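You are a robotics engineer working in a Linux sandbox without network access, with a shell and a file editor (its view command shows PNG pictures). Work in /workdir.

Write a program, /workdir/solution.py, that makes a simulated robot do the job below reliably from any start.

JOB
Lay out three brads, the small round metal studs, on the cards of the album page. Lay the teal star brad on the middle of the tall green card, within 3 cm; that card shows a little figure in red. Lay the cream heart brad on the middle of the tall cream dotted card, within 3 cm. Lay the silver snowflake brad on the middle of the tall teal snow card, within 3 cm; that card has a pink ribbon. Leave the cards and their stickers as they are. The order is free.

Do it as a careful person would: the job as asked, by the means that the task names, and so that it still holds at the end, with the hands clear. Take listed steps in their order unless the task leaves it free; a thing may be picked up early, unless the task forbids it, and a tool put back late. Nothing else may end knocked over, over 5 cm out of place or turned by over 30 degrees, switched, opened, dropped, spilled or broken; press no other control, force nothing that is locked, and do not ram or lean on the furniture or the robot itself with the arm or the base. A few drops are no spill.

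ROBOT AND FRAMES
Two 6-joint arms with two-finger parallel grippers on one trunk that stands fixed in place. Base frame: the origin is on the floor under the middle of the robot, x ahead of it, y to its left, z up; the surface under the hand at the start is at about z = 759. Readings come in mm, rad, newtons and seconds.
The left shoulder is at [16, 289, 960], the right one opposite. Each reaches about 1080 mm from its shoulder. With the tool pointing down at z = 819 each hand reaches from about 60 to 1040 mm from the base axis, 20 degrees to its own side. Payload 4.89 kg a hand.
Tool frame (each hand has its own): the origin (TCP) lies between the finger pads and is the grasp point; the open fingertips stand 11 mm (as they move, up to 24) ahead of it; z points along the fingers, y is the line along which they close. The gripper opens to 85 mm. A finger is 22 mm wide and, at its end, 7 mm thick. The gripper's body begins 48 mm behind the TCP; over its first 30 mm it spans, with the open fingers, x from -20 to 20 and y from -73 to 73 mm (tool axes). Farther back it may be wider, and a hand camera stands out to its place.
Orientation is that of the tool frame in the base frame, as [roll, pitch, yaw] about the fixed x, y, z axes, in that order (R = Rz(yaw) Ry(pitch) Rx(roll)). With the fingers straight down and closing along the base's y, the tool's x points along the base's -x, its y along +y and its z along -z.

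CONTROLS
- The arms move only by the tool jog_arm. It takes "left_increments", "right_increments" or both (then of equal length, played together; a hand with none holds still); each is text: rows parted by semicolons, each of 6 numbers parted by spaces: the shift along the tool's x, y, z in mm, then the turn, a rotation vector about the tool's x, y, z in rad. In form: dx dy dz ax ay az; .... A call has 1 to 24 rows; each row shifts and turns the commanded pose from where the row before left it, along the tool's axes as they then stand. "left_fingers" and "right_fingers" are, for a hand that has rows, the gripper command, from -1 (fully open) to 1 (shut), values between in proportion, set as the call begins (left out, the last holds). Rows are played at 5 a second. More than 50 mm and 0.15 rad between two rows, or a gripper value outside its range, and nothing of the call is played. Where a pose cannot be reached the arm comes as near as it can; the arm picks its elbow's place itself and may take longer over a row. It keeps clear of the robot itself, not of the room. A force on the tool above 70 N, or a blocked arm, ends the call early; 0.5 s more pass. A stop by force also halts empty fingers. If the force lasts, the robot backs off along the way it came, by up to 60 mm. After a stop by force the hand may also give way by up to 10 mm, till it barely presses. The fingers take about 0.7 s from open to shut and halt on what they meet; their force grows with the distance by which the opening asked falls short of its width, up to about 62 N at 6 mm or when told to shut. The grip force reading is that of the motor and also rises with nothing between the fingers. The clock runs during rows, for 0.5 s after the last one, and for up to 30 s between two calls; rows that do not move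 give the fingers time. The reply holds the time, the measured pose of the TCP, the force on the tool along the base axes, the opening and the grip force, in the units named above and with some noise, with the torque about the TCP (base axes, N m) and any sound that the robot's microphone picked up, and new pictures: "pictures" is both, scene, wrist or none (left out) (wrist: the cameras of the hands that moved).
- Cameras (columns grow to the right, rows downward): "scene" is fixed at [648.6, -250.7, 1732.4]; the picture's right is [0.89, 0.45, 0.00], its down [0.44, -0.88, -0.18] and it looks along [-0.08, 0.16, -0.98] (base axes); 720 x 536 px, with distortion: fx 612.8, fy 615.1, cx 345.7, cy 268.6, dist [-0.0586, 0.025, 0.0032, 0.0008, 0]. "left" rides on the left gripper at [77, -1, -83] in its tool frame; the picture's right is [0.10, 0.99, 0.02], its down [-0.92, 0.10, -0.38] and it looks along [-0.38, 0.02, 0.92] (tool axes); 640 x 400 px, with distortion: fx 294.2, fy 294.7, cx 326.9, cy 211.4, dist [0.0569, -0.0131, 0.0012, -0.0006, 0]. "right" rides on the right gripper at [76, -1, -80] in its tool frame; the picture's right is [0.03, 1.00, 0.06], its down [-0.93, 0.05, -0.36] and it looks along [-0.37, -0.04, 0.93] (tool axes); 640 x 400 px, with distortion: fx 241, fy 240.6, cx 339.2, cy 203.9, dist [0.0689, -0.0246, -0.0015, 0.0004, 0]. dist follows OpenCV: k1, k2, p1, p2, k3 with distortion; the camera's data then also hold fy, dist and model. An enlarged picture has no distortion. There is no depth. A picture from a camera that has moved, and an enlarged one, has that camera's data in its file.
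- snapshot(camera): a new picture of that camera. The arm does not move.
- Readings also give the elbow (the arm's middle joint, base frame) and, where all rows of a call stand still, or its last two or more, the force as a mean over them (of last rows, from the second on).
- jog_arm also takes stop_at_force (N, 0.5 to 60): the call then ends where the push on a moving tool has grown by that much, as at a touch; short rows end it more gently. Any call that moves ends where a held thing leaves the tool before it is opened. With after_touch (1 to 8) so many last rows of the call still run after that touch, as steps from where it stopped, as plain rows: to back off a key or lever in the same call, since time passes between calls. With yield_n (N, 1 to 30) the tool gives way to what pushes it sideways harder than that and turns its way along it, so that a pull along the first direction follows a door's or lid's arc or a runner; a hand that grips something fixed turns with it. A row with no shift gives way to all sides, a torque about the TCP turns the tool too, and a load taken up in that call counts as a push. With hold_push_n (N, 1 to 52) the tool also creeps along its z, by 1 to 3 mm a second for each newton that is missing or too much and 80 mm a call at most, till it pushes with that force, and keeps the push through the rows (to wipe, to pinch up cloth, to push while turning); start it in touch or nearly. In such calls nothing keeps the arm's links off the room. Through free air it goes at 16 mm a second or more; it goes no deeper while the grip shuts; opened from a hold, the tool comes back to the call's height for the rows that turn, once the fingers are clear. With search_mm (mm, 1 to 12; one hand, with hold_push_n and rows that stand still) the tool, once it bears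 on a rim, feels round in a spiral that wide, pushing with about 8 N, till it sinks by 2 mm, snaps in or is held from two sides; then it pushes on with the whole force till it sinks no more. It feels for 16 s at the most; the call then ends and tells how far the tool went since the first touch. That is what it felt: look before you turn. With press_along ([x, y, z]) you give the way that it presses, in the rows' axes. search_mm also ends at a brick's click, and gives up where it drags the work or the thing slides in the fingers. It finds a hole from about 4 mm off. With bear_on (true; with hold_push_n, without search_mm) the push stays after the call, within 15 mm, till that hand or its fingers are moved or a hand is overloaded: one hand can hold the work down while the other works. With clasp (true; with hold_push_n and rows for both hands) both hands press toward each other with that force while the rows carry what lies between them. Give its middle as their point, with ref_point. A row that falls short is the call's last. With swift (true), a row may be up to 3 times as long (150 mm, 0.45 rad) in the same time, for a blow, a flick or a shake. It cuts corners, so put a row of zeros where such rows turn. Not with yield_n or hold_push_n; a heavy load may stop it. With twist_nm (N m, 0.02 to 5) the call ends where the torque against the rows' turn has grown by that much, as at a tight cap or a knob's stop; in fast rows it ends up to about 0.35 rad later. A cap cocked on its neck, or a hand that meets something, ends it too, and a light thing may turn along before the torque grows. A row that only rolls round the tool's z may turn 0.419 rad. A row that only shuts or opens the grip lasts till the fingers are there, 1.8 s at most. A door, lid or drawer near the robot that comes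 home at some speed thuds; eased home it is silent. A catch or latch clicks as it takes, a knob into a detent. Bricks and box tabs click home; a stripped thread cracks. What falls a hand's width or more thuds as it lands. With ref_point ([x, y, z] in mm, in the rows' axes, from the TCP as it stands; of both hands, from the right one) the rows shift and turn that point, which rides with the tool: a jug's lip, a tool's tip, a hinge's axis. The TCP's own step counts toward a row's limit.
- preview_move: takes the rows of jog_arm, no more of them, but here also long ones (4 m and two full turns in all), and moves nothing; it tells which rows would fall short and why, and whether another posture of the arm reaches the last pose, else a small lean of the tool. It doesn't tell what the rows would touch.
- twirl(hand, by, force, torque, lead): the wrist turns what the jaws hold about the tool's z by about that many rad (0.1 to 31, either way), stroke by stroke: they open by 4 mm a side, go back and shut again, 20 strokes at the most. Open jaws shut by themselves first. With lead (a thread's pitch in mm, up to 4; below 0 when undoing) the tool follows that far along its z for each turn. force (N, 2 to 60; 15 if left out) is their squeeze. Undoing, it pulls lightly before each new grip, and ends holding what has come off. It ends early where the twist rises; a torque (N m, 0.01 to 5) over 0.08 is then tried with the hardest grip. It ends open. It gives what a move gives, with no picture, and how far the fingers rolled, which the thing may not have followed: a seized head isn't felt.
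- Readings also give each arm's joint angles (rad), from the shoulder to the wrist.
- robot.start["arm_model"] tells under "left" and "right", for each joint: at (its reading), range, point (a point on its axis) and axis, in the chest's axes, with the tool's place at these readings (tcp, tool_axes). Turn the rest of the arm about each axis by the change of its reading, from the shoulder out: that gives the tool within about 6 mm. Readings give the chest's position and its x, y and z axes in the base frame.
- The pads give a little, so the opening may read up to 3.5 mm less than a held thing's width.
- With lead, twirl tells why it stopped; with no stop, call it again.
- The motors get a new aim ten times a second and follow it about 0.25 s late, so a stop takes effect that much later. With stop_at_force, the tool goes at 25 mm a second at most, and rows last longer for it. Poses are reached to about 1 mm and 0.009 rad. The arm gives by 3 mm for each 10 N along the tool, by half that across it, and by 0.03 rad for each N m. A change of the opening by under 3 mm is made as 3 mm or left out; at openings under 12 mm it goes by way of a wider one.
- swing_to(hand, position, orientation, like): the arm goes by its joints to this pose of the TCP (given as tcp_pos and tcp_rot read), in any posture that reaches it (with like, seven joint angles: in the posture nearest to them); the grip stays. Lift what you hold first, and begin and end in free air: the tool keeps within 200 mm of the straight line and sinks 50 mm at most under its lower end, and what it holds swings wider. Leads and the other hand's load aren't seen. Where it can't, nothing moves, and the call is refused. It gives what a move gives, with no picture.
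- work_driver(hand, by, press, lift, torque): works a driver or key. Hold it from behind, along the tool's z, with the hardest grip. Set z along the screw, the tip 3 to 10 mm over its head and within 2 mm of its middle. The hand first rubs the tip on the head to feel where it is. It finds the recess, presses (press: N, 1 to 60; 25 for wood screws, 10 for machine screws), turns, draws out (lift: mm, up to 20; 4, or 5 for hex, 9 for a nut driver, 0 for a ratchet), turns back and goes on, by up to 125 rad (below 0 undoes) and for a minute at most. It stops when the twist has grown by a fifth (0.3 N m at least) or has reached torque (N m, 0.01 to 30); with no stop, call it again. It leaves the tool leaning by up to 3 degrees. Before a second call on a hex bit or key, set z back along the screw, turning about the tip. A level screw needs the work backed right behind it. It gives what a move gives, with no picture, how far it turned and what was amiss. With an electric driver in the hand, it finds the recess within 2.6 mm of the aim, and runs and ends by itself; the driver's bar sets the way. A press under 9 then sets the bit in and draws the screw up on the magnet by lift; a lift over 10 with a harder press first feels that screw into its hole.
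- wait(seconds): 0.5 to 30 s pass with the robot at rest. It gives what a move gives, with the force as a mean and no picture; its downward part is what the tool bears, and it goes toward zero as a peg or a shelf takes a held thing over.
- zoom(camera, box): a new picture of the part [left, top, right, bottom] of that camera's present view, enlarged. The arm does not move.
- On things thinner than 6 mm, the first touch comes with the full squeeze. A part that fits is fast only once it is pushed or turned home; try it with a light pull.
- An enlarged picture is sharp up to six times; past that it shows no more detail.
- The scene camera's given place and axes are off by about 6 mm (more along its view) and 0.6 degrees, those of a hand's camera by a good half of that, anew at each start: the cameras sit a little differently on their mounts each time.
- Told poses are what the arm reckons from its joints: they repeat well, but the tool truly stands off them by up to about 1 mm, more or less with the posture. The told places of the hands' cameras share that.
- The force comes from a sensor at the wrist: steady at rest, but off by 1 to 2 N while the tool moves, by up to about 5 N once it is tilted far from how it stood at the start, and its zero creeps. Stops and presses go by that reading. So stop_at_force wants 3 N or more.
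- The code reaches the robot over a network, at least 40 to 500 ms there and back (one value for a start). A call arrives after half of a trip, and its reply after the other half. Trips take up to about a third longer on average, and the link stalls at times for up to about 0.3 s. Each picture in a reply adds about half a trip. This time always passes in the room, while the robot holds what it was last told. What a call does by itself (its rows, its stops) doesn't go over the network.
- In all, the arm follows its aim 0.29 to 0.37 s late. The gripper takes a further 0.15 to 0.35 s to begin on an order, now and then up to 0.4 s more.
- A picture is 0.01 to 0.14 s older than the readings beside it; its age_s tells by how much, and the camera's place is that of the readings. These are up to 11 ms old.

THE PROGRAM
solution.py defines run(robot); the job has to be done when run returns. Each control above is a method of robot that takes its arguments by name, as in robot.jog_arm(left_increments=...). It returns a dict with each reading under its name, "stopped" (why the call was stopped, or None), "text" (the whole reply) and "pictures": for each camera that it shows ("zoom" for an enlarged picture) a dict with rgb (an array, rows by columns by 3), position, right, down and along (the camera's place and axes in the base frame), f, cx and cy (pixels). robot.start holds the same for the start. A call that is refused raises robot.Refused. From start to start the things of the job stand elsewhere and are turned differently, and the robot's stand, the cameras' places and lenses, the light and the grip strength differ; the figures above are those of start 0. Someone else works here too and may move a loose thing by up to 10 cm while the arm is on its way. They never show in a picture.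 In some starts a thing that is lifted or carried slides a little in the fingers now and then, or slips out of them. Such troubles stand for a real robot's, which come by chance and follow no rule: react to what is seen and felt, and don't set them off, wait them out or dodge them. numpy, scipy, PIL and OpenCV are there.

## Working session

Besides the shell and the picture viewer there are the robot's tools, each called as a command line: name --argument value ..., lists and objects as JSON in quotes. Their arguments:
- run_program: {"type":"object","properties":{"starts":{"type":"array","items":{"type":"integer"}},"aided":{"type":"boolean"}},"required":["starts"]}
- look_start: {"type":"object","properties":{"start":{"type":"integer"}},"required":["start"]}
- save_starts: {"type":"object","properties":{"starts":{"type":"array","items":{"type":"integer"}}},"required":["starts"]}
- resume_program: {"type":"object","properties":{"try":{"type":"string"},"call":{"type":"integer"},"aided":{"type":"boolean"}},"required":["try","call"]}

Start 0 reads:
t: 0.0
left_tcp_pos: [549.1, 112.5, 1030.5]
left_tcp_rot: [3.14, -0.002, -3.141]
left_wrist_force: [0.0, 0.0, 0.0]
left_ft_torque: [0.0, 0.0, 0.0]
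left_opening: 85.2
left_grasp_force: 0.0
left_joint angles: [0.328, 0.201, 0.0, 1.639, 1.836, 1.571, 0.326]
left_elbow: [137.9, 386.1, 1377.0]
right_tcp_pos: [486.7, -277.4, 1020.5]
right_tcp_rot: [3.138, 0.0, -3.14]
right_wrist_force: [0.0, 0.0, 0.0]
right_ft_torque: [0.0, 0.0, 0.0]
right_opening: 85.2
right_grasp_force: 0.0
right_joint angles: [0.017, -0.103, 0.0, 1.984, 1.881, 1.567, 0.017]
right_elbow: [16.0, -413.9, 1383.0]
chest position: [-0.2, -0.2, 960.0]
chest axes: [[1.0, 0.0, 0.0], [0.0, 1.0, 0.0], [0.0, 0.0, 1.0]]
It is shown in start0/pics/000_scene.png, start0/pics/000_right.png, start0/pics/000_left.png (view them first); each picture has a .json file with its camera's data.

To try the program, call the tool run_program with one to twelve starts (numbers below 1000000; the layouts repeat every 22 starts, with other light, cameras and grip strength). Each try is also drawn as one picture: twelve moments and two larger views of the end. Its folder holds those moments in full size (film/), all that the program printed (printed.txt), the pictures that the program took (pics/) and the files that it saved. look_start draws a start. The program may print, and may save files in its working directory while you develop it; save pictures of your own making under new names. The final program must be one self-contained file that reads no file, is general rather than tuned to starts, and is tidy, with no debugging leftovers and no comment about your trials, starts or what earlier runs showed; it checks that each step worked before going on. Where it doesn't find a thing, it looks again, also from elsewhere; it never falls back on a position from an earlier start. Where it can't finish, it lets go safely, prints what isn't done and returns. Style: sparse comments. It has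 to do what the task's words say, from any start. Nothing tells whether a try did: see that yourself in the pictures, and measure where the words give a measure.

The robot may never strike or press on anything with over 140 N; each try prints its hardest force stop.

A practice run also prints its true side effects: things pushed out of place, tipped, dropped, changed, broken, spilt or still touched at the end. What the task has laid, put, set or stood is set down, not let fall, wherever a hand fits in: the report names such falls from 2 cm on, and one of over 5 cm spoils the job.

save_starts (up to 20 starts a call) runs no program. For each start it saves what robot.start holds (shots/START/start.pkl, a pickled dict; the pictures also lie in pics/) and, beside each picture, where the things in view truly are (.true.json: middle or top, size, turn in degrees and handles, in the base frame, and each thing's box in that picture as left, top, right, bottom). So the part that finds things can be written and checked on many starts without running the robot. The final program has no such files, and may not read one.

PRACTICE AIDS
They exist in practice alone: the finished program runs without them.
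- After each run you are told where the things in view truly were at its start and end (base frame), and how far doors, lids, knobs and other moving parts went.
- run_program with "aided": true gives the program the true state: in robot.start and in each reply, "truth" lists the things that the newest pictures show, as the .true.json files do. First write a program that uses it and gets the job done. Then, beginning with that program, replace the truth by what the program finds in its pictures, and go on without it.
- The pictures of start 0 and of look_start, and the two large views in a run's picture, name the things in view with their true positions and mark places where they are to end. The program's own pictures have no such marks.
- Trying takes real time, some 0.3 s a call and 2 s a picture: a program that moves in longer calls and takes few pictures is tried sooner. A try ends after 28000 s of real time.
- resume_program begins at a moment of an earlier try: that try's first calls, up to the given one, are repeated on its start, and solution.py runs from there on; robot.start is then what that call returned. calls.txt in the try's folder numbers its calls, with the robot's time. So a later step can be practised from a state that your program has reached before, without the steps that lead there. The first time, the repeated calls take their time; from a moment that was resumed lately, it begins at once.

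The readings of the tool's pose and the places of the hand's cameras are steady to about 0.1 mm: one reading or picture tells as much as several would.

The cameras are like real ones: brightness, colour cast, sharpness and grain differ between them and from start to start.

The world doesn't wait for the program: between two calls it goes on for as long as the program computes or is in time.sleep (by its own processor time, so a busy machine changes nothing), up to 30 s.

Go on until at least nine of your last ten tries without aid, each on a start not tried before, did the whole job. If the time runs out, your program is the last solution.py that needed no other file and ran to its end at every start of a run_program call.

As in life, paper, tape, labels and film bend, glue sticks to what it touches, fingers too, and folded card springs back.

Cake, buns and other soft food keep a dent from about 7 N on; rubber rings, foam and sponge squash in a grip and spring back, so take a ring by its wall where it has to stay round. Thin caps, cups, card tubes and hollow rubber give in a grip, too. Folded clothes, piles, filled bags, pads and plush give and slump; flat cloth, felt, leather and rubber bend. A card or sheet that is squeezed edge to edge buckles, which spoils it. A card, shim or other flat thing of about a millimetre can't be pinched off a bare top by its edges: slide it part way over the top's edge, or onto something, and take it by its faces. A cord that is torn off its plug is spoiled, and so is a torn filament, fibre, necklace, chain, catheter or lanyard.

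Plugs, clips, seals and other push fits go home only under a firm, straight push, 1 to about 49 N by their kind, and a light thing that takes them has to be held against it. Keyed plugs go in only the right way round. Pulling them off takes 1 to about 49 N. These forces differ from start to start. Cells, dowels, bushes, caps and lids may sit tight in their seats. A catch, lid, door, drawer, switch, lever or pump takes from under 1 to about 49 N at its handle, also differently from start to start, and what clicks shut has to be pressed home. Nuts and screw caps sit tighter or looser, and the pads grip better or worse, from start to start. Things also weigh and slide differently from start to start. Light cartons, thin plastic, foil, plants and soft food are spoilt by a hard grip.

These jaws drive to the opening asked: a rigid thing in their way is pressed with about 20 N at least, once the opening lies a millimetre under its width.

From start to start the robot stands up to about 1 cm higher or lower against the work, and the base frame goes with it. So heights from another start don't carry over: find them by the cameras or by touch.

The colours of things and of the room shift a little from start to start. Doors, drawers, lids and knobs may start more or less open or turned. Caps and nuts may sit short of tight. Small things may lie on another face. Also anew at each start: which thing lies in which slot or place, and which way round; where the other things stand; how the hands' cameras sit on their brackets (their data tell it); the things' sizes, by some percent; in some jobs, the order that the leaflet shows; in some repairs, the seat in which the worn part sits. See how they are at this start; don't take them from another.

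```bash
cd /workdir; ls -laR . | head -50; cat start0/pics/*.json
```

```text
.:
total 16
drwxr-xr-x  4 agent agent 4096 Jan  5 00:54 .
drwxr-xr-x 22 root  root  4096 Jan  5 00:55 ..
drwxr-xr-x  2 agent agent 4096 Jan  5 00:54 pics
drwxr-xr-x  3 agent agent 4096 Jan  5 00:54 start0

./pics:
total 8
drwxr-xr-x 2 agent agent 4096 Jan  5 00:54 .
drwxr-xr-x 4 agent agent 4096 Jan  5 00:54 ..

./start0:
total 12
drwxr-xr-x 3 agent agent 4096 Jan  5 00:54 .
drwxr-xr-x 4 agent agent 4096 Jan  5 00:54 ..
drwxr-xr-x 2 agent agent 4096 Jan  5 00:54 pics

./start0/pics:
total 1380
drwxr-xr-x 2 agent agent   4096 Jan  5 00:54 .
drwxr-xr-x 3 agent agent   4096 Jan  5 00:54 ..
-rw-r--r-- 1 agent agent    275 Jan  1  1970 000_left.json
-rw-r--r-- 1 agent agent 362345 Jan  1  1970 000_left.png
-rw-r--r-- 1 agent agent    278 Jan  1  1970 000_right.json
-rw-r--r-- 1 agent agent 380182 Jan  1  1970 000_right.png
-rw-r--r-- 1 agent agent    273 Jan  1  1970 000_scene.json
-rw-r--r-- 1 agent agent 645073 Jan  1  1970 000_scene.png
{"position": [472.3, 111.2, 1113.9], "right": [-0.0963, 0.9952, -0.0192], "down": [0.9196, 0.0963, 0.3808], "along": [0.3808, 0.019, -0.9245], "f": 294.2, "cx": 326.9, "cy": 211.4, "fy": 294.7, "dist": [0.0569, -0.0131, 0.0012, -0.0006, 0], "model": "radial", "age_s": 0.092}{"position": [410.4, -279.0, 1100.5], "right": [-0.0317, 0.9979, -0.0572], "down": [0.9297, 0.0505, 0.3648], "along": [0.3669, -0.0416, -0.9294], "f": 241.0, "cx": 339.2, "cy": 203.9, "fy": 240.6, "dist": [0.0689, -0.0246, -0.0015, 0.0004, 0], "model": "radial", "age_s": 0.103}{"position": [648.6, -250.7, 1732.4], "right": [0.8937, 0.4486, 0.0], "down": [0.4415, -0.8796, -0.1772], "along": [-0.0795, 0.1584, -0.9842], "f": 612.8, "cx": 345.7, "cy": 268.6, "fy": 615.1, "dist": [-0.0586, 0.025, 0.0032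, 0.0008, 0], "model": "radial", "age_s": 0.106}
```

View /workdir/start0/pics/000_scene.png

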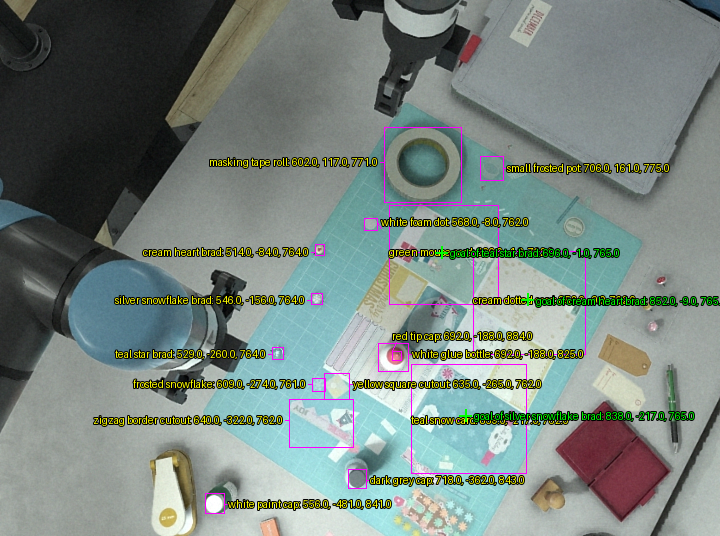

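View /workdir/start0/pics/000_right.png

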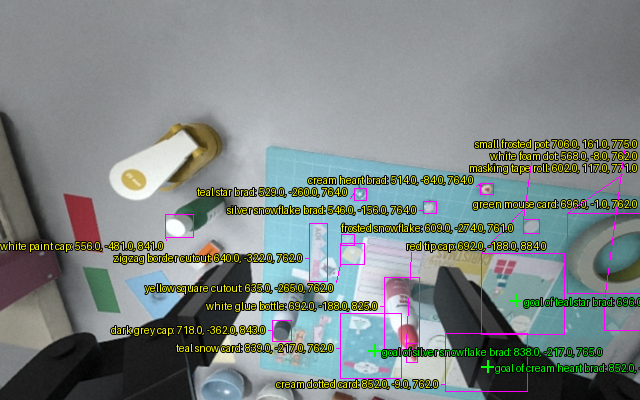

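View /workdir/start0/pics/000_left.png

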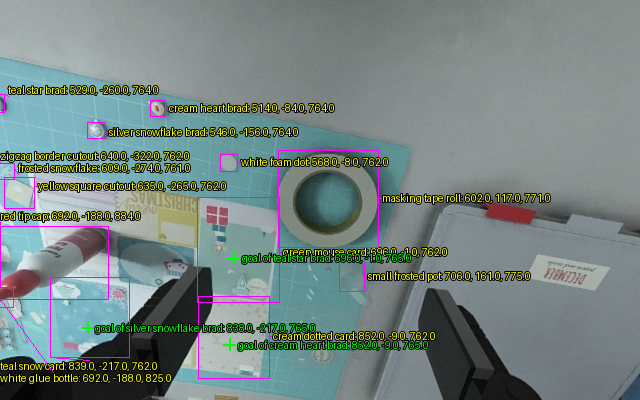

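save_starts --starts '[0,1,2,3,4,5,6,7,8,9,10,11,12,13,14,15,16,17,18,19]'

```text
shots/0: start.pkl, pics/000_scene.true.json, pics/000_right.true.json, pics/000_left.true.json
shots/1: start.pkl, pics/000_scene.true.json, pics/000_right.true.json, pics/000_left.true.json
shots/2: start.pkl, pics/000_scene.true.json, pics/000_right.true.json, pics/000_left.true.json
shots/3: start.pkl, pics/000_scene.true.json, pics/000_right.true.json, pics/000_left.true.json
shots/4: start.pkl, pics/000_scene.true.json, pics/000_right.true.json, pics/000_left.true.json
shots/5: start.pkl, pics/000_scene.true.json, pics/000_right.true.json, pics/000_left.true.json
shots/6: start.pkl, pics/000_scene.true.json, pics/000_right.true.json, pics/000_left.true.json
shots/7: start.pkl, pics/000_scene.true.json, pics/000_right.true.json, pics/000_left.true.json
shots/8: start.pkl, pics/000_scene.true.json, pics/000_right.true.json, pics/000_left.true.json
shots/9: start.pkl, pics/000_scene.true.json, pics/000_right.true.json, pics/000_left.true.json
shots/10: start.pkl, pics/000_scene.true.json, pics/000_right.true.json, pics/000_left.true.json
shots/11: start.pkl, pics/000_scene.true.json, pics/000_right.true.json, pics/000_left.true.json
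shots/12: start.pkl, pics/000_scene.true.json, pics/000_right.true.json, pics/000_left.true.json
shots/13: start.pkl, pics/000_scene.true.json, pics/000_right.true.json, pics/000_left.true.json
shots/14: start.pkl, pics/000_scene.true.json, pics/000_right.true.json, pics/000_left.true.json
shots/15: start.pkl, pics/000_scene.true.json, pics/000_right.true.json, pics/000_left.true.json
shots/16: start.pkl, pics/000_scene.true.json, pics/000_right.true.json, pics/000_left.true.json
shots/17: start.pkl, pics/000_scene.true.json, pics/000_right.true.json, pics/000_left.true.json
shots/18: start.pkl, pics/000_scene.true.json, pics/000_right.true.json, pics/000_left.true.json
shots/19: start.pkl, pics/000_scene.true.json, pics/000_right.true.json, pics/000_left.true.json
```

```bash
cd /workdir; ls -R shots | head -40; cat shots/0/pics/*scene*.true.json; nproc; free -g; python3 -c "import cv2, scipy, numpy; print(cv2.__version__, scipy.__version__, numpy.__version__)"; pip list 2>/dev/null
```

```text
shots:
0
1
10
11
12
13
14
15
16
17
18
19
2
3
4
5
6
7
8
9

shots/0:
pics
start.pkl

shots/0/pics:
000_left.json
000_left.png
000_left.true.json
000_right.json
000_right.png
000_right.true.json
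000_scene.json
000_scene.png
000_scene.true.json

shots/1:
pics
start.pkl
{"time_s": 0.0, "things": [{"name": "teal star brad", "centre": [529.0, -260.0, 764.0], "size": [18.0, 18.0, 5.0], "yaw": -171.0, "tilt": 0, "foot_top_z": [761.0, 766.0], "box": [272, 347, 283, 359]}, {"name": "green mouse card", "centre": [696.0, -1.0, 762.0], "size": [101.0, 150.0, 0.0], "yaw": -96.0, "tilt": 0, "foot_top_z": [761.0, 762.0], "box": [389, 205, 498, 304]}, {"name": "cream heart brad", "centre": [514.0, -84.0, 764.0], "size": [16.0, 16.0, 5.0], "yaw": -117.0, "tilt": 0, "foot_top_z": [761.0, 766.0], "box": [315, 244, 324, 255]}, {"name": "cream dotted card", "centre": [852.0, -9.0, 762.0], "size": [105.0, 154.0, 0.0], "yaw": -96.0, "tilt": 0, "foot_top_z": [761.0, 762.0], "box": [473, 251, 585, 354]}, {"name": "silver snowflake brad", "centre": [546.0, -156.0, 764.0], "size": [18.0, 18.0, 5.0], "yaw": 3.0, "tilt": 0, "foot_top_z": [761.0, 766.0], "box": [311, 293, 322, 304]}, {"name": "teal snow card", "centre": [839.0, -217.0, 762.0], "size": [103.0, 150.0, 0.0], "yaw": -96.0, "tilt": 0, "foot_top_z": [761.0, 762.0], "box": [411, 364, 526, 473]}, {"name": "red tip cap", "centre": [692.0, -188.0, 884.0], "size": [12.0, 11.0, 18.0], "yaw": -96.0, "tilt": 0, "foot_top_z": [875.0, 893.0], "box": [392, 351, 401, 360]}, {"name": "masking tape roll", "centre": [602.0, 117.0, 771.0], "size": [123.0, 123.0, 20.0], "yaw": -96.0, "tilt": 0, "foot_top_z": [761.0, 781.0], "box": [384, 127, 461, 202]}, {"name": "white paint cap", "centre": [556.0, -481.0, 841.0], "size": [24.0, 24.0, 15.0], "yaw": -152.0, "tilt": 0, "foot_top_z": [833.0, 848.0], "box": [205, 493, 224, 513]}, {"name": "frosted snowflake", "centre": [609.0, -274.0, 761.0], "size": [20.0, 19.0, 0.0], "yaw": -96.0, "tilt": 0, "foot_top_z":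 [761.0, 761.0], "box": [312, 378, 325, 391]}, {"name": "white foam dot", "centre": [568.0, -8.0, 762.0], "size": [20.0, 20.0, 2.0], "yaw": -96.0, "tilt": 0, "foot_top_z": [761.0, 763.0], "box": [364, 218, 377, 230]}, {"name": "yellow square cutout", "centre": [635.0, -265.0, 762.0], "size": [36.0, 39.0, 1.0], "yaw": -96.0, "tilt": 1, "foot_top_z": [761.0, 762.0], "box": [324, 373, 349, 399]}, {"name": "zigzag border cutout", "centre": [640.0, -322.0, 762.0], "size": [27.0, 113.0, 1.0], "yaw": -96.0, "tilt": 0, "foot_top_z": [761.0, 762.0], "box": [289, 399, 353, 447]}, {"name": "dark grey cap", "centre": [718.0, -362.0, 843.0], "size": [24.0, 24.0, 15.0], "yaw": -96.0, "tilt": 0, "foot_top_z": [835.0, 850.0], "box": [348, 469, 366, 488]}, {"name": "small frosted pot", "centre": [706.0, 161.0, 775.0], "size": [32.0, 31.0, 28.0], "yaw": -96.0, "tilt": 0, "foot_top_z": [761.0, 789.0], "box": [480, 156, 503, 180]}, {"name": "white glue bottle", "centre": [692.0, -188.0, 825.0], "size": [38.0, 38.0, 126.0], "yaw": -96.0, "tilt": 0, "foot_top_z": [762.0, 888.0], "box": [378, 343, 408, 371]}]}2
               total        used        free      shared  buff/cache   available
Mem:               3           0           3           0           0           3
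Swap:              0           0           0
4.12.0 1.16.1 2.3.5
```

save_starts --starts '[20,21,22,23,24,25,26,27,28,29,30,31,32,33,34,35,36,37,38,39]'

```text
shots/20: start.pkl, pics/000_scene.true.json, pics/000_right.true.json, pics/000_left.true.json
shots/21: start.pkl, pics/000_scene.true.json, pics/000_right.true.json, pics/000_left.true.json
shots/22: start.pkl, pics/000_scene.true.json, pics/000_right.true.json, pics/000_left.true.json
shots/23: start.pkl, pics/000_scene.true.json, pics/000_right.true.json, pics/000_left.true.json
shots/24: start.pkl, pics/000_scene.true.json, pics/000_right.true.json, pics/000_left.true.json
shots/25: start.pkl, pics/000_scene.true.json, pics/000_right.true.json, pics/000_left.true.json
shots/26: start.pkl, pics/000_scene.true.json, pics/000_right.true.json, pics/000_left.true.json
shots/27: start.pkl, pics/000_scene.true.json, pics/000_right.true.json, pics/000_left.true.json
shots/28: start.pkl, pics/000_scene.true.json, pics/000_right.true.json, pics/000_left.true.json
shots/29: start.pkl, pics/000_scene.true.json, pics/000_right.true.json, pics/000_left.true.json
shots/30: start.pkl, pics/000_scene.true.json, pics/000_right.true.json, pics/000_left.true.json
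shots/31: start.pkl, pics/000_scene.true.json, pics/000_right.true.json, pics/000_left.true.json
shots/32: start.pkl, pics/000_scene.true.json, pics/000_right.true.json, pics/000_left.true.json
shots/33: start.pkl, pics/000_scene.true.json, pics/000_right.true.json, pics/000_left.true.json
shots/34: start.pkl, pics/000_scene.true.json, pics/000_right.true.json, pics/000_left.true.json
shots/35: start.pkl, pics/000_scene.true.json, pics/000_right.true.json, pics/000_left.true.json
shots/36: start.pkl, pics/000_scene.true.json, pics/000_right.true.json, pics/000_left.true.json
shots/37: start.pkl, pics/000_scene.true.json, pics/000_right.true.json, pics/000_left.true.json
shots/38: start.pkl, pics/000_scene.true.json, pics/000_right.true.json, pics/000_left.true.json
shots/39: start.pkl, pics/000_scene.true.json, pics/000_right.true.json, pics/000_left.true.json
```

```bash
cd /workdir; mkdir -p dev; cat > dev/mont.py <<'E'
import cv2,numpy as np,sys
def mont(ims,cols,out):
    h=max(i.shape[0] for i in ims);w=max(i.shape[1] for i in ims)
    rows=(len(ims)+cols-1)//cols
    M=np.zeros((rows*h,cols*w,3),np.uint8)
    for k,i in enumerate(ims):
        if i.ndim==2:i=np.dstack([i]*3)
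        M[k//cols*h:k//cols*h+i.shape[0],k%cols*w:k%cols*w+i.shape[1]]=i
    cv2.imwrite(out,M)
if __name__=='__main__':
    mont([cv2.imread(f) for f in sys.argv[3:]],int(sys.argv[2]),sys.argv[1])
E
python3 dev/mont.py dev/m1.png 3 shots/{0,1,2,3,4,5}/pics/000_scene.png
python3 dev/mont.py dev/m2.png 3 shots/{6,7,8,9,10,11}/pics/000_scene.png
python3 - <<'E'
import pickle,json
s=pickle.load(open('shots/0/start.pkl','rb'))
for k,v in s.items():
    if k=='pictures':
        for c,p in v.items(): print(c,{a:b for a,b in p.items() if a!='rgb'})
    else: print(k,repr(v))
for n in range(24):
    T={}
    for c in ('scene','left','right'):
        for t in json.load(open(f'shots/{n}/pics/000_{c}.true.json'))['things']: T[t['name']]=t
    print(n)
    for k,t in T.items():
        if 'brad' in k or 'card' in k or 'glue' in k or 'grey cap' in k: print('   ',k,t['centre'],t['size'],t['yaw'],t['tilt'],t['foot_top_z'])
E
```

```text
stopped None
text 't: 0.0\nleft_tcp_pos: [549.1, 112.5, 1030.5]\nleft_tcp_rot: [3.14, -0.002, -3.141]\nleft_wrist_force: [0.0, 0.0, 0.0]\nleft_ft_torque: [0.0, 0.0, 0.0]\nleft_opening: 85.2\nleft_grasp_force: 0.0\nleft_joint angles: [0.328, 0.201, 0.0, 1.639, 1.836, 1.571, 0.326]\nleft_elbow: [137.9, 386.1, 1377.0]\nright_tcp_pos: [486.7, -277.4, 1020.5]\nright_tcp_rot: [3.138, 0.0, -3.14]\nright_wrist_force: [0.0, 0.0, 0.0]\nright_ft_torque: [0.0, 0.0, 0.0]\nright_opening: 85.2\nright_grasp_force: 0.0\nright_joint angles: [0.017, -0.103, 0.0, 1.984, 1.881, 1.567, 0.017]\nright_elbow: [16.0, -413.9, 1383.0]\nchest position: [-0.2, -0.2, 960.0]\nchest axes: [[1.0, 0.0, 0.0], [0.0, 1.0, 0.0], [0.0, 0.0, 1.0]]'
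t 0.0
left_tcp_pos [549.1, 112.5, 1030.5]
left_tcp_rot [3.14, -0.002, -3.141]
left_wrist_force [0.0, 0.0, 0.0]
left_ft_torque [0.0, 0.0, 0.0]
left_opening 85.2
left_grasp_force 0.0
left_joint angles [0.328, 0.201, 0.0, 1.639, 1.836, 1.571, 0.326]
left_elbow [137.9, 386.1, 1377.0]
right_tcp_pos [486.7, -277.4, 1020.5]
right_tcp_rot [3.138, 0.0, -3.14]
right_wrist_force [0.0, 0.0, 0.0]
right_ft_torque [0.0, 0.0, 0.0]
right_opening 85.2
right_grasp_force 0.0
right_joint angles [0.017, -0.103, 0.0, 1.984, 1.881, 1.567, 0.017]
right_elbow [16.0, -413.9, 1383.0]
chest position [-0.2, -0.2, 960.0]
chest axes [[1.0, 0.0, 0.0], [0.0, 1.0, 0.0], [0.0, 0.0, 1.0]]
scene {'position': array([ 648.6, -250.7, 1732.4]), 'right': array([0.8937, 0.4486, 0.    ]), 'down': array([ 0.4415, -0.8796, -0.1772]), 'along': array([-0.0795,  0.1584, -0.9842]), 'f': 612.8, 'cx': 345.7, 'cy': 268.6, 'fy': 615.1, 'dist': array([-0.0586,  0.025 ,  0.0032,  0.0008,  0.    ]), 'model': 'radial', 'age_s': 0.106}
right {'position': array([ 410.4, -279. , 1100.5]), 'right': array([-0.0317,  0.9979, -0.0572]), 'down': array([0.9297, 0.0505, 0.3648]), 'along': array([ 0.3669, -0.0416, -0.9294]), 'f': 241.0, 'cx': 339.2, 'cy': 203.9, 'fy': 240.6, 'dist': array([ 0.0689, -0.0246, -0.0015,  0.0004,  0.    ]), 'model': 'radial', 'age_s': 0.103}
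left {'position': array([ 472.3,  111.2, 1113.9]), 'right': array([-0.0963,  0.9952, -0.0192]), 'down': array([0.9196, 0.0963, 0.3808]), 'along': array([ 0.3808,  0.019 , -0.9245]), 'f': 294.2, 'cx': 326.9, 'cy': 211.4, 'fy': 294.7, 'dist': array([ 0.0569, -0.0131,  0.0012, -0.0006,  0.    ]), 'model': 'radial', 'age_s': 0.092}
arm_model {'left': {'at': [0.32777, 0.20019, 0.0, 1.63817, 1.83591, 1.57132, 0.3269], 'range': [[-2.96706, 2.96706], [-1.65806, 1.95477], [0.0, 0.0], [0.03491, 2.86234], [-1.15192, 4.76475], [-2.96706, 2.96706], [-3.05433, 3.05433]], 'point': [[60.0, 420.0, 0.0], [15.6, 289.3, 0.0], [15.6, 289.3, 0.0], [137.8, 386.2, 416.5], [495.7, 264.5, 312.9], [454.8, 144.2, 312.9], [549.3, 112.2, 212.7]], 'axis': [[0.0, 0.0, -1.0], [0.3219, 0.9468, 0.0], [0.0, 0.0, 0.0], [0.3219, 0.9468, 0.0], [-0.3219, -0.9468, 0.0], [0.9468, -0.3219, -0.0024], [0.0021, -0.0013, 1.0]], 'slides': [False, False, False, False, False, False, False], 'tcp': [549.0, 112.4, 70.6], 'tool_axes': [[-1.0, 0.0008, 0.0021], [0.0008, 1.0, 0.0013], [-0.0021, 0.0013, -1.0]]}, 'right': {'at': [0.01833, -0.1028, 0.0, 1.98461, 1.88129, 1.56818, 0.01693], 'range': [[-2.96706, 2.96706], [-1.65806, 1.95477], [0.0, 0.0], [0.03491, 2.86234], [-1.15192, 4.76475], [-2.96706, 2.96706], [-3.05433, 3.05433]], 'point': [[60.0, -420.0, 0.0], [57.5, -282.0, 0.0], [57.5, -282.0, 0.0], [16.3, -413.8, 422.8], [389.4, -407.0, 302.8], [387.1, -280.0, 302.8], [487.0, -277.9, 202.7]], 'axis': [[0.0, 0.0, 1.0], [-0.0183, 0.9998, 0.0], [0.0, 0.0, 0.0], [-0.0183, 0.9998, 0.0], [0.0183, -0.9998, 0.0], [-0.9998, -0.0183, 0.0005], [-0.0006, 0.0027, -1.0]], 'slides': [False, False, False, False, False, False, False], 'tcp': [486.9, -277.5, 60.7], 'tool_axes': [[-1.0, -0.0014, 0.0006], [-0.0014, 1.0, 0.0027], [-0.0006, 0.0027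, -1.0]]}}
0
    teal star brad [529.0, -260.0, 764.0] [18.0, 18.0, 5.0] -171.0 0 [761.0, 766.0]
    green mouse card [696.0, -1.0, 762.0] [101.0, 150.0, 0.0] -96.0 0 [761.0, 762.0]
    cream heart brad [514.0, -84.0, 764.0] [16.0, 16.0, 5.0] -117.0 0 [761.0, 766.0]
    cream dotted card [852.0, -9.0, 762.0] [105.0, 154.0, 0.0] -96.0 0 [761.0, 762.0]
    silver snowflake brad [546.0, -156.0, 764.0] [18.0, 18.0, 5.0] 3.0 0 [761.0, 766.0]
    teal snow card [839.0, -217.0, 762.0] [103.0, 150.0, 0.0] -96.0 0 [761.0, 762.0]
    dark grey cap [718.0, -362.0, 843.0] [24.0, 24.0, 15.0] -96.0 0 [835.0, 850.0]
    white glue bottle [692.0, -188.0, 825.0] [38.0, 38.0, 126.0] -96.0 0 [762.0, 888.0]
1
    teal star brad [583.0, -78.0, 756.0] [18.0, 18.0, 5.0] 69.0 0 [754.0, 759.0]
    green mouse card [729.0, 142.0, 754.0] [101.0, 150.0, 0.0] -89.0 0 [754.0, 754.0]
    cream heart brad [561.0, 81.0, 756.0] [16.0, 16.0, 5.0] 92.0 0 [754.0, 759.0]
    cream dotted card [885.0, 153.0, 754.0] [105.0, 154.0, 0.0] -89.0 0 [754.0, 754.0]
    silver snowflake brad [574.0, -166.0, 756.0] [18.0, 18.0, 5.0] -33.0 0 [754.0, 759.0]
    teal snow card [896.0, -55.0, 754.0] [103.0, 150.0, 0.0] -89.0 0 [754.0, 754.0]
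2
    teal star brad [572.0, -55.0, 774.0] [18.0, 18.0, 5.0] -169.0 0 [772.0, 777.0]
    green mouse card [718.0, 142.0, 772.0] [101.0, 150.0, 0.0] -95.0 0 [772.0, 772.0]
    cream heart brad [529.0, -7.0, 774.0] [16.0, 16.0, 5.0] -124.0 0 [772.0, 777.0]
    cream dotted card [874.0, 136.0, 772.0] [105.0, 154.0, 0.0] -95.0 0 [772.0, 772.0]
    silver snowflake brad [565.0, -88.0, 774.0] [18.0, 18.0, 5.0] -55.0 0 [772.0, 777.0]
    teal snow card [863.0, -72.0, 772.0] [103.0, 150.0, 0.0] -95.0 0 [772.0, 772.0]
3
    teal star brad [569.0, -39.0, 766.0] [18.0, 18.0, 5.0] -130.0 0 [763.0, 768.0]
    green mouse card [677.0, 116.0, 763.0] [101.0, 150.0, 0.0] -89.0 0 [763.0, 764.0]
    cream heart brad [586.0, -177.0, 766.0] [16.0, 16.0, 5.0] 123.0 0 [763.0, 768.0]
    cream dotted card [833.0, 126.0, 763.0] [105.0, 154.0, 0.0] -89.0 0 [763.0, 764.0]
    silver snowflake brad [501.0, -37.0, 766.0] [18.0, 18.0, 5.0] 136.0 0 [763.0, 768.0]
    teal snow card [843.0, -82.0, 763.0] [103.0, 150.0, 0.0] -89.0 0 [763.0, 764.0]
    dark grey cap [739.0, -241.0, 845.0] [24.0, 24.0, 15.0] -89.0 0 [837.0, 852.0]
4
    teal star brad [601.0, -85.0, 775.0] [18.0, 18.0, 5.0] -74.0 0 [772.0, 777.0]
    green mouse card [759.0, 155.0, 772.0] [101.0, 150.0, 0.0] -86.0 0 [772.0, 773.0]
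    cream heart brad [623.0, -128.0, 775.0] [16.0, 16.0, 5.0] -15.0 0 [772.0, 777.0]
    cream dotted card [914.0, 173.0, 772.0] [105.0, 154.0, 0.0] -86.0 0 [772.0, 773.0]
    silver snowflake brad [633.0, 6.0, 775.0] [18.0, 18.0, 5.0] -98.0 0 [772.0, 777.0]
    teal snow card [936.0, -34.0, 772.0] [103.0, 150.0, 0.0] -86.0 0 [772.0, 773.0]
    dark grey cap [840.0, -198.0, 854.0] [24.0, 24.0, 15.0] -86.0 0 [846.0, 861.0]
5
    teal star brad [589.0, -79.0, 769.0] [18.0, 18.0, 5.0] 78.0 0 [766.0, 771.0]
    green mouse card [703.0, 14.0, 767.0] [101.0, 150.0, 0.0] -95.0 0 [766.0, 767.0]
    cream heart brad [534.0, -251.0, 769.0] [16.0, 16.0, 5.0] -141.0 0 [766.0, 771.0]
    cream dotted card [860.0, 8.0, 767.0] [105.0, 154.0, 0.0] -95.0 0 [766.0, 767.0]
    silver snowflake brad [563.0, -31.0, 769.0] [18.0, 18.0, 5.0] 15.0 0 [766.0, 771.0]
    teal snow card [848.0, -200.0, 767.0] [103.0, 150.0, 0.0] -95.0 0 [766.0, 767.0]
    dark grey cap [729.0, -347.0, 848.0] [24.0, 24.0, 15.0] -95.0 0 [840.0, 855.0]
6
    teal star brad [599.0, -209.0, 773.0] [18.0, 18.0, 5.0] 67.0 0 [770.0, 776.0]
    green mouse card [742.0, 32.0, 771.0] [101.0, 150.0, 0.0] -92.0 0 [771.0, 771.0]
    cream heart brad [617.0, -104.0, 773.0] [16.0, 16.0, 5.0] -51.0 0 [770.0, 776.0]
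    cream dotted card [898.0, 34.0, 771.0] [105.0, 154.0, 0.0] -92.0 0 [771.0, 771.0]
    silver snowflake brad [615.0, -162.0, 773.0] [18.0, 18.0, 5.0] -9.0 0 [770.0, 776.0]
    teal snow card [898.0, -175.0, 771.0] [103.0, 150.0, 0.0] -92.0 0 [771.0, 771.0]
    dark grey cap [786.0, -327.0, 852.0] [24.0, 24.0, 15.0] -92.0 0 [845.0, 860.0]
7
    teal star brad [487.0, 16.0, 770.0] [18.0, 18.0, 5.0] -24.0 0 [768.0, 773.0]
    green mouse card [669.0, 115.0, 768.0] [101.0, 150.0, 0.0] -90.0 0 [768.0, 768.0]
    cream heart brad [554.0, 27.0, 770.0] [16.0, 16.0, 5.0] -116.0 0 [768.0, 773.0]
    cream dotted card [825.0, 122.0, 768.0] [105.0, 154.0, 0.0] -90.0 0 [768.0, 768.0]
    silver snowflake brad [534.0, -42.0, 770.0] [18.0, 18.0, 5.0] -65.0 0 [768.0, 773.0]
    teal snow card [831.0, -86.0, 768.0] [103.0, 150.0, 0.0] -90.0 0 [768.0, 768.0]
    dark grey cap [725.0, -242.0, 849.0] [24.0, 24.0, 15.0] -90.0 0 [842.0, 857.0]
8
    teal star brad [536.0, -229.0, 757.0] [18.0, 18.0, 5.0] -46.0 0 [754.0, 760.0]
    green mouse card [650.0, 85.0, 755.0] [101.0, 150.0, 0.0] -90.0 0 [755.0, 755.0]
    cream heart brad [557.0, -3.0, 757.0] [16.0, 16.0, 5.0] 69.0 0 [754.0, 760.0]
    cream dotted card [806.0, 93.0, 755.0] [105.0, 154.0, 0.0] -90.0 0 [755.0, 755.0]
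    silver snowflake brad [537.0, -164.0, 757.0] [18.0, 18.0, 5.0] -115.0 0 [754.0, 760.0]
    teal snow card [814.0, -115.0, 755.0] [103.0, 150.0, 0.0] -90.0 0 [755.0, 755.0]
9
    teal star brad [623.0, -47.0, 766.0] [18.0, 18.0, 5.0] -3.0 0 [764.0, 769.0]
    green mouse card [725.0, 174.0, 764.0] [101.0, 150.0, 0.0] -85.0 0 [764.0, 764.0]
    cream heart brad [569.0, 89.0, 766.0] [16.0, 16.0, 5.0] 165.0 0 [764.0, 769.0]
    cream dotted card [881.0, 195.0, 764.0] [105.0, 154.0, 0.0] -85.0 0 [764.0, 764.0]
    silver snowflake brad [602.0, 20.0, 766.0] [18.0, 18.0, 5.0] 108.0 0 [764.0, 769.0]
    teal snow card [906.0, -11.0, 764.0] [103.0, 150.0, 0.0] -85.0 0 [764.0, 764.0]
    dark grey cap [813.0, -177.0, 845.0] [24.0, 24.0, 15.0] -85.0 0 [838.0, 853.0]
10
    teal star brad [649.0, -4.0, 755.0] [18.0, 18.0, 5.0] 72.0 0 [753.0, 758.0]
    green mouse card [725.0, 142.0, 753.0] [101.0, 150.0, 0.0] -83.0 0 [753.0, 753.0]
    cream heart brad [606.0, 21.0, 755.0] [16.0, 16.0, 5.0] 150.0 0 [753.0, 758.0]
    cream dotted card [879.0, 168.0, 753.0] [105.0, 154.0, 0.0] -83.0 0 [753.0, 753.0]
    silver snowflake brad [598.0, -140.0, 755.0] [18.0, 18.0, 5.0] -24.0 0 [753.0, 758.0]
    teal snow card [912.0, -37.0, 753.0] [103.0, 150.0, 0.0] -83.0 0 [753.0, 753.0]
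11
    teal star brad [602.0, 27.0, 767.0] [18.0, 18.0, 5.0] -113.0 0 [764.0, 770.0]
    green mouse card [710.0, 111.0, 765.0] [101.0, 150.0, 0.0] -88.0 0 [765.0, 765.0]
    cream heart brad [555.0, -55.0, 767.0] [16.0, 16.0, 5.0] 166.0 0 [764.0, 770.0]
    cream dotted card [866.0, 123.0, 765.0] [105.0, 154.0, 0.0] -88.0 0 [765.0, 765.0]
    silver snowflake brad [560.0, -173.0, 767.0] [18.0, 18.0, 5.0] 26.0 0 [764.0, 770.0]
    teal snow card [879.0, -85.0, 765.0] [103.0, 150.0, 0.0] -88.0 0 [765.0, 765.0]
12
    teal star brad [492.0, -156.0, 761.0] [18.0, 18.0, 5.0] -105.0 0 [759.0, 764.0]
    green mouse card [656.0, 83.0, 759.0] [101.0, 150.0, 0.0] -89.0 0 [759.0, 759.0]
    cream heart brad [554.0, 16.0, 761.0] [16.0, 16.0, 5.0] -61.0 0 [759.0, 764.0]
    cream dotted card [812.0, 94.0, 759.0] [105.0, 154.0, 0.0] -89.0 0 [759.0, 759.0]
    silver snowflake brad [545.0, -105.0, 761.0] [18.0, 18.0, 5.0] -146.0 0 [759.0, 764.0]
    teal snow card [824.0, -114.0, 759.0] [103.0, 150.0, 0.0] -89.0 0 [759.0, 759.0]
13
    teal star brad [580.0, -41.0, 759.0] [18.0, 18.0, 5.0] -78.0 0 [756.0, 762.0]
    green mouse card [669.0, 121.0, 757.0] [101.0, 150.0, 0.0] -87.0 0 [757.0, 757.0]
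    cream heart brad [581.0, -140.0, 759.0] [16.0, 16.0, 5.0] 171.0 0 [756.0, 762.0]
    cream dotted card [825.0, 136.0, 757.0] [105.0, 154.0, 0.0] -87.0 0 [757.0, 757.0]
    silver snowflake brad [515.0, 47.0, 759.0] [18.0, 18.0, 5.0] 97.0 0 [756.0, 762.0]
    teal snow card [842.0, -72.0, 757.0] [103.0, 150.0, 0.0] -87.0 0 [757.0, 757.0]
14
    teal star brad [626.0, -16.0, 755.0] [18.0, 18.0, 5.0] 5.0 0 [753.0, 758.0]
    green mouse card [723.0, 111.0, 753.0] [101.0, 150.0, 0.0] -86.0 0 [753.0, 753.0]
    cream heart brad [558.0, 43.0, 755.0] [16.0, 16.0, 5.0] 0.0 0 [753.0, 758.0]
    cream dotted card [878.0, 128.0, 753.0] [105.0, 154.0, 0.0] -86.0 0 [753.0, 753.0]
    silver snowflake brad [607.0, -137.0, 755.0] [18.0, 18.0, 5.0] 142.0 0 [753.0, 758.0]
    teal snow card [899.0, -79.0, 753.0] [103.0, 150.0, 0.0] -86.0 0 [753.0, 753.0]
    dark grey cap [803.0, -242.0, 834.0] [24.0, 24.0, 15.0] -86.0 0 [827.0, 842.0]
15
    teal star brad [577.0, 62.0, 766.0] [18.0, 18.0, 5.0] 101.0 0 [763.0, 768.0]
    green mouse card [675.0, 212.0, 764.0] [101.0, 150.0, 0.0] -85.0 0 [763.0, 764.0]
    cream heart brad [603.0, -65.0, 766.0] [16.0, 16.0, 5.0] -115.0 0 [763.0, 768.0]
    cream dotted card [830.0, 235.0, 764.0] [105.0, 154.0, 0.0] -85.0 0 [763.0, 764.0]
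    silver snowflake brad [551.0, -36.0, 766.0] [18.0, 18.0, 5.0] -75.0 0 [763.0, 768.0]
    teal snow card [857.0, 29.0, 764.0] [103.0, 150.0, 0.0] -85.0 0 [763.0, 764.0]
16
    teal star brad [616.0, -55.0, 772.0] [18.0, 18.0, 5.0] 123.0 0 [770.0, 775.0]
    green mouse card [709.0, 131.0, 770.0] [101.0, 150.0, 0.0] -84.0 0 [770.0, 770.0]
    cream heart brad [557.0, -114.0, 772.0] [16.0, 16.0, 5.0] -130.0 0 [770.0, 775.0]
    cream dotted card [864.0, 155.0, 770.0] [105.0, 154.0, 0.0] -84.0 0 [770.0, 770.0]
    silver snowflake brad [572.0, -20.0, 772.0] [18.0, 18.0, 5.0] -7.0 0 [770.0, 775.0]
    teal snow card [893.0, -51.0, 770.0] [103.0, 150.0, 0.0] -84.0 0 [770.0, 770.0]
17
    teal star brad [535.0, -146.0, 757.0] [18.0, 18.0, 5.0] -44.0 0 [754.0, 759.0]
    green mouse card [672.0, 135.0, 755.0] [101.0, 150.0, 0.0] -91.0 0 [754.0, 755.0]
    cream heart brad [506.0, 2.0, 757.0] [16.0, 16.0, 5.0] 105.0 0 [754.0, 759.0]
    cream dotted card [828.0, 141.0, 755.0] [105.0, 154.0, 0.0] -91.0 0 [754.0, 755.0]
    silver snowflake brad [563.0, -100.0, 757.0] [18.0, 18.0, 5.0] -56.0 0 [754.0, 759.0]
    teal snow card [832.0, -67.0, 755.0] [103.0, 150.0, 0.0] -91.0 0 [754.0, 755.0]
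    dark grey cap [724.0, -223.0, 836.0] [24.0, 24.0, 15.0] -91.0 0 [829.0, 844.0]
18
    teal star brad [598.0, -105.0, 758.0] [18.0, 18.0, 5.0] -128.0 0 [756.0, 761.0]
    green mouse card [698.0, 148.0, 756.0] [101.0, 150.0, 0.0] -83.0 0 [756.0, 756.0]
    cream heart brad [566.0, -24.0, 758.0] [16.0, 16.0, 5.0] 37.0 0 [756.0, 761.0]
    cream dotted card [852.0, 174.0, 756.0] [105.0, 154.0, 0.0] -83.0 0 [756.0, 756.0]
    silver snowflake brad [636.0, -198.0, 758.0] [18.0, 18.0, 5.0] 133.0 0 [756.0, 761.0]
    teal snow card [885.0, -31.0, 756.0] [103.0, 150.0, 0.0] -83.0 0 [756.0, 756.0]
    dark grey cap [798.0, -200.0, 837.0] [24.0, 24.0, 15.0] -83.0 0 [830.0, 845.0]
19
    teal star brad [571.0, -156.0, 758.0] [18.0, 18.0, 5.0] -53.0 0 [756.0, 761.0]
    green mouse card [743.0, 87.0, 756.0] [101.0, 150.0, 0.0] -92.0 0 [756.0, 756.0]
    cream heart brad [621.0, -165.0, 758.0] [16.0, 16.0, 5.0] 110.0 0 [756.0, 761.0]
    cream dotted card [899.0, 91.0, 756.0] [105.0, 154.0, 0.0] -92.0 0 [756.0, 756.0]
    silver snowflake brad [599.0, -233.0, 758.0] [18.0, 18.0, 5.0] 119.0 0 [756.0, 761.0]
    teal snow card [901.0, -117.0, 756.0] [103.0, 150.0, 0.0] -92.0 0 [756.0, 756.0]
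    dark grey cap [791.0, -272.0, 838.0] [24.0, 24.0, 15.0] -92.0 0 [830.0, 845.0]
    gold christmas card [706.0, -14.0, 756.0] [100.0, 75.0, 0.0] -92.0 0 [756.0, 757.0]
20
    teal star brad [530.0, 44.0, 769.0] [18.0, 18.0, 5.0] -141.0 0 [766.0, 771.0]
    green mouse card [690.0, 193.0, 766.0] [101.0, 150.0, 0.0] -84.0 0 [766.0, 767.0]
    cream heart brad [606.0, -10.0, 769.0] [16.0, 16.0, 5.0] -28.0 0 [766.0, 771.0]
    cream dotted card [845.0, 216.0, 766.0] [105.0, 154.0, 0.0] -84.0 0 [766.0, 767.0]
    silver snowflake brad [580.0, 83.0, 769.0] [18.0, 18.0, 5.0] 124.0 0 [766.0, 771.0]
    teal snow card [873.0, 10.0, 766.0] [103.0, 150.0, 0.0] -84.0 0 [766.0, 767.0]
    dark grey cap [783.0, -157.0, 848.0] [24.0, 24.0, 15.0] -84.0 0 [840.0, 855.0]
21
    teal star brad [661.0, -186.0, 773.0] [18.0, 18.0, 5.0] -91.0 0 [771.0, 776.0]
    green mouse card [728.0, 143.0, 771.0] [101.0, 150.0, 0.0] -84.0 0 [771.0, 771.0]
    cream heart brad [560.0, 47.0, 773.0] [16.0, 16.0, 5.0] 22.0 0 [771.0, 776.0]
    cream dotted card [883.0, 168.0, 771.0] [105.0, 154.0, 0.0] -84.0 0 [771.0, 771.0]
    silver snowflake brad [596.0, -200.0, 773.0] [18.0, 18.0, 5.0] -136.0 0 [771.0, 776.0]
    teal snow card [913.0, -38.0, 771.0] [103.0, 150.0, 0.0] -84.0 0 [771.0, 771.0]
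    dark grey cap [825.0, -206.0, 852.0] [24.0, 24.0, 15.0] -84.0 0 [845.0, 860.0]
22
    teal star brad [529.0, -260.0, 764.0] [18.0, 18.0, 5.0] -171.0 0 [761.0, 766.0]
    green mouse card [696.0, -1.0, 762.0] [101.0, 150.0, 0.0] -96.0 0 [761.0, 762.0]
    cream heart brad [514.0, -84.0, 764.0] [16.0, 16.0, 5.0] -117.0 0 [761.0, 766.0]
    cream dotted card [852.0, -9.0, 762.0] [105.0, 154.0, 0.0] -96.0 0 [761.0, 762.0]
    silver snowflake brad [546.0, -156.0, 764.0] [18.0, 18.0, 5.0] 3.0 0 [761.0, 766.0]
    teal snow card [839.0, -217.0, 762.0] [103.0, 150.0, 0.0] -96.0 0 [761.0, 762.0]
23
    teal star brad [583.0, -78.0, 756.0] [18.0, 18.0, 5.0] 69.0 0 [754.0, 759.0]
    green mouse card [729.0, 142.0, 754.0] [101.0, 150.0, 0.0] -89.0 0 [754.0, 754.0]
    cream heart brad [561.0, 81.0, 756.0] [16.0, 16.0, 5.0] 92.0 0 [754.0, 759.0]
    cream dotted card [885.0, 152.0, 754.0] [105.0, 154.0, 0.0] -89.0 0 [754.0, 754.0]
    silver snowflake brad [574.0, -166.0, 756.0] [18.0, 18.0, 5.0] -33.0 0 [754.0, 759.0]
    teal snow card [896.0, -55.0, 754.0] [103.0, 150.0, 0.0] -89.0 0 [754.0, 754.0]
```

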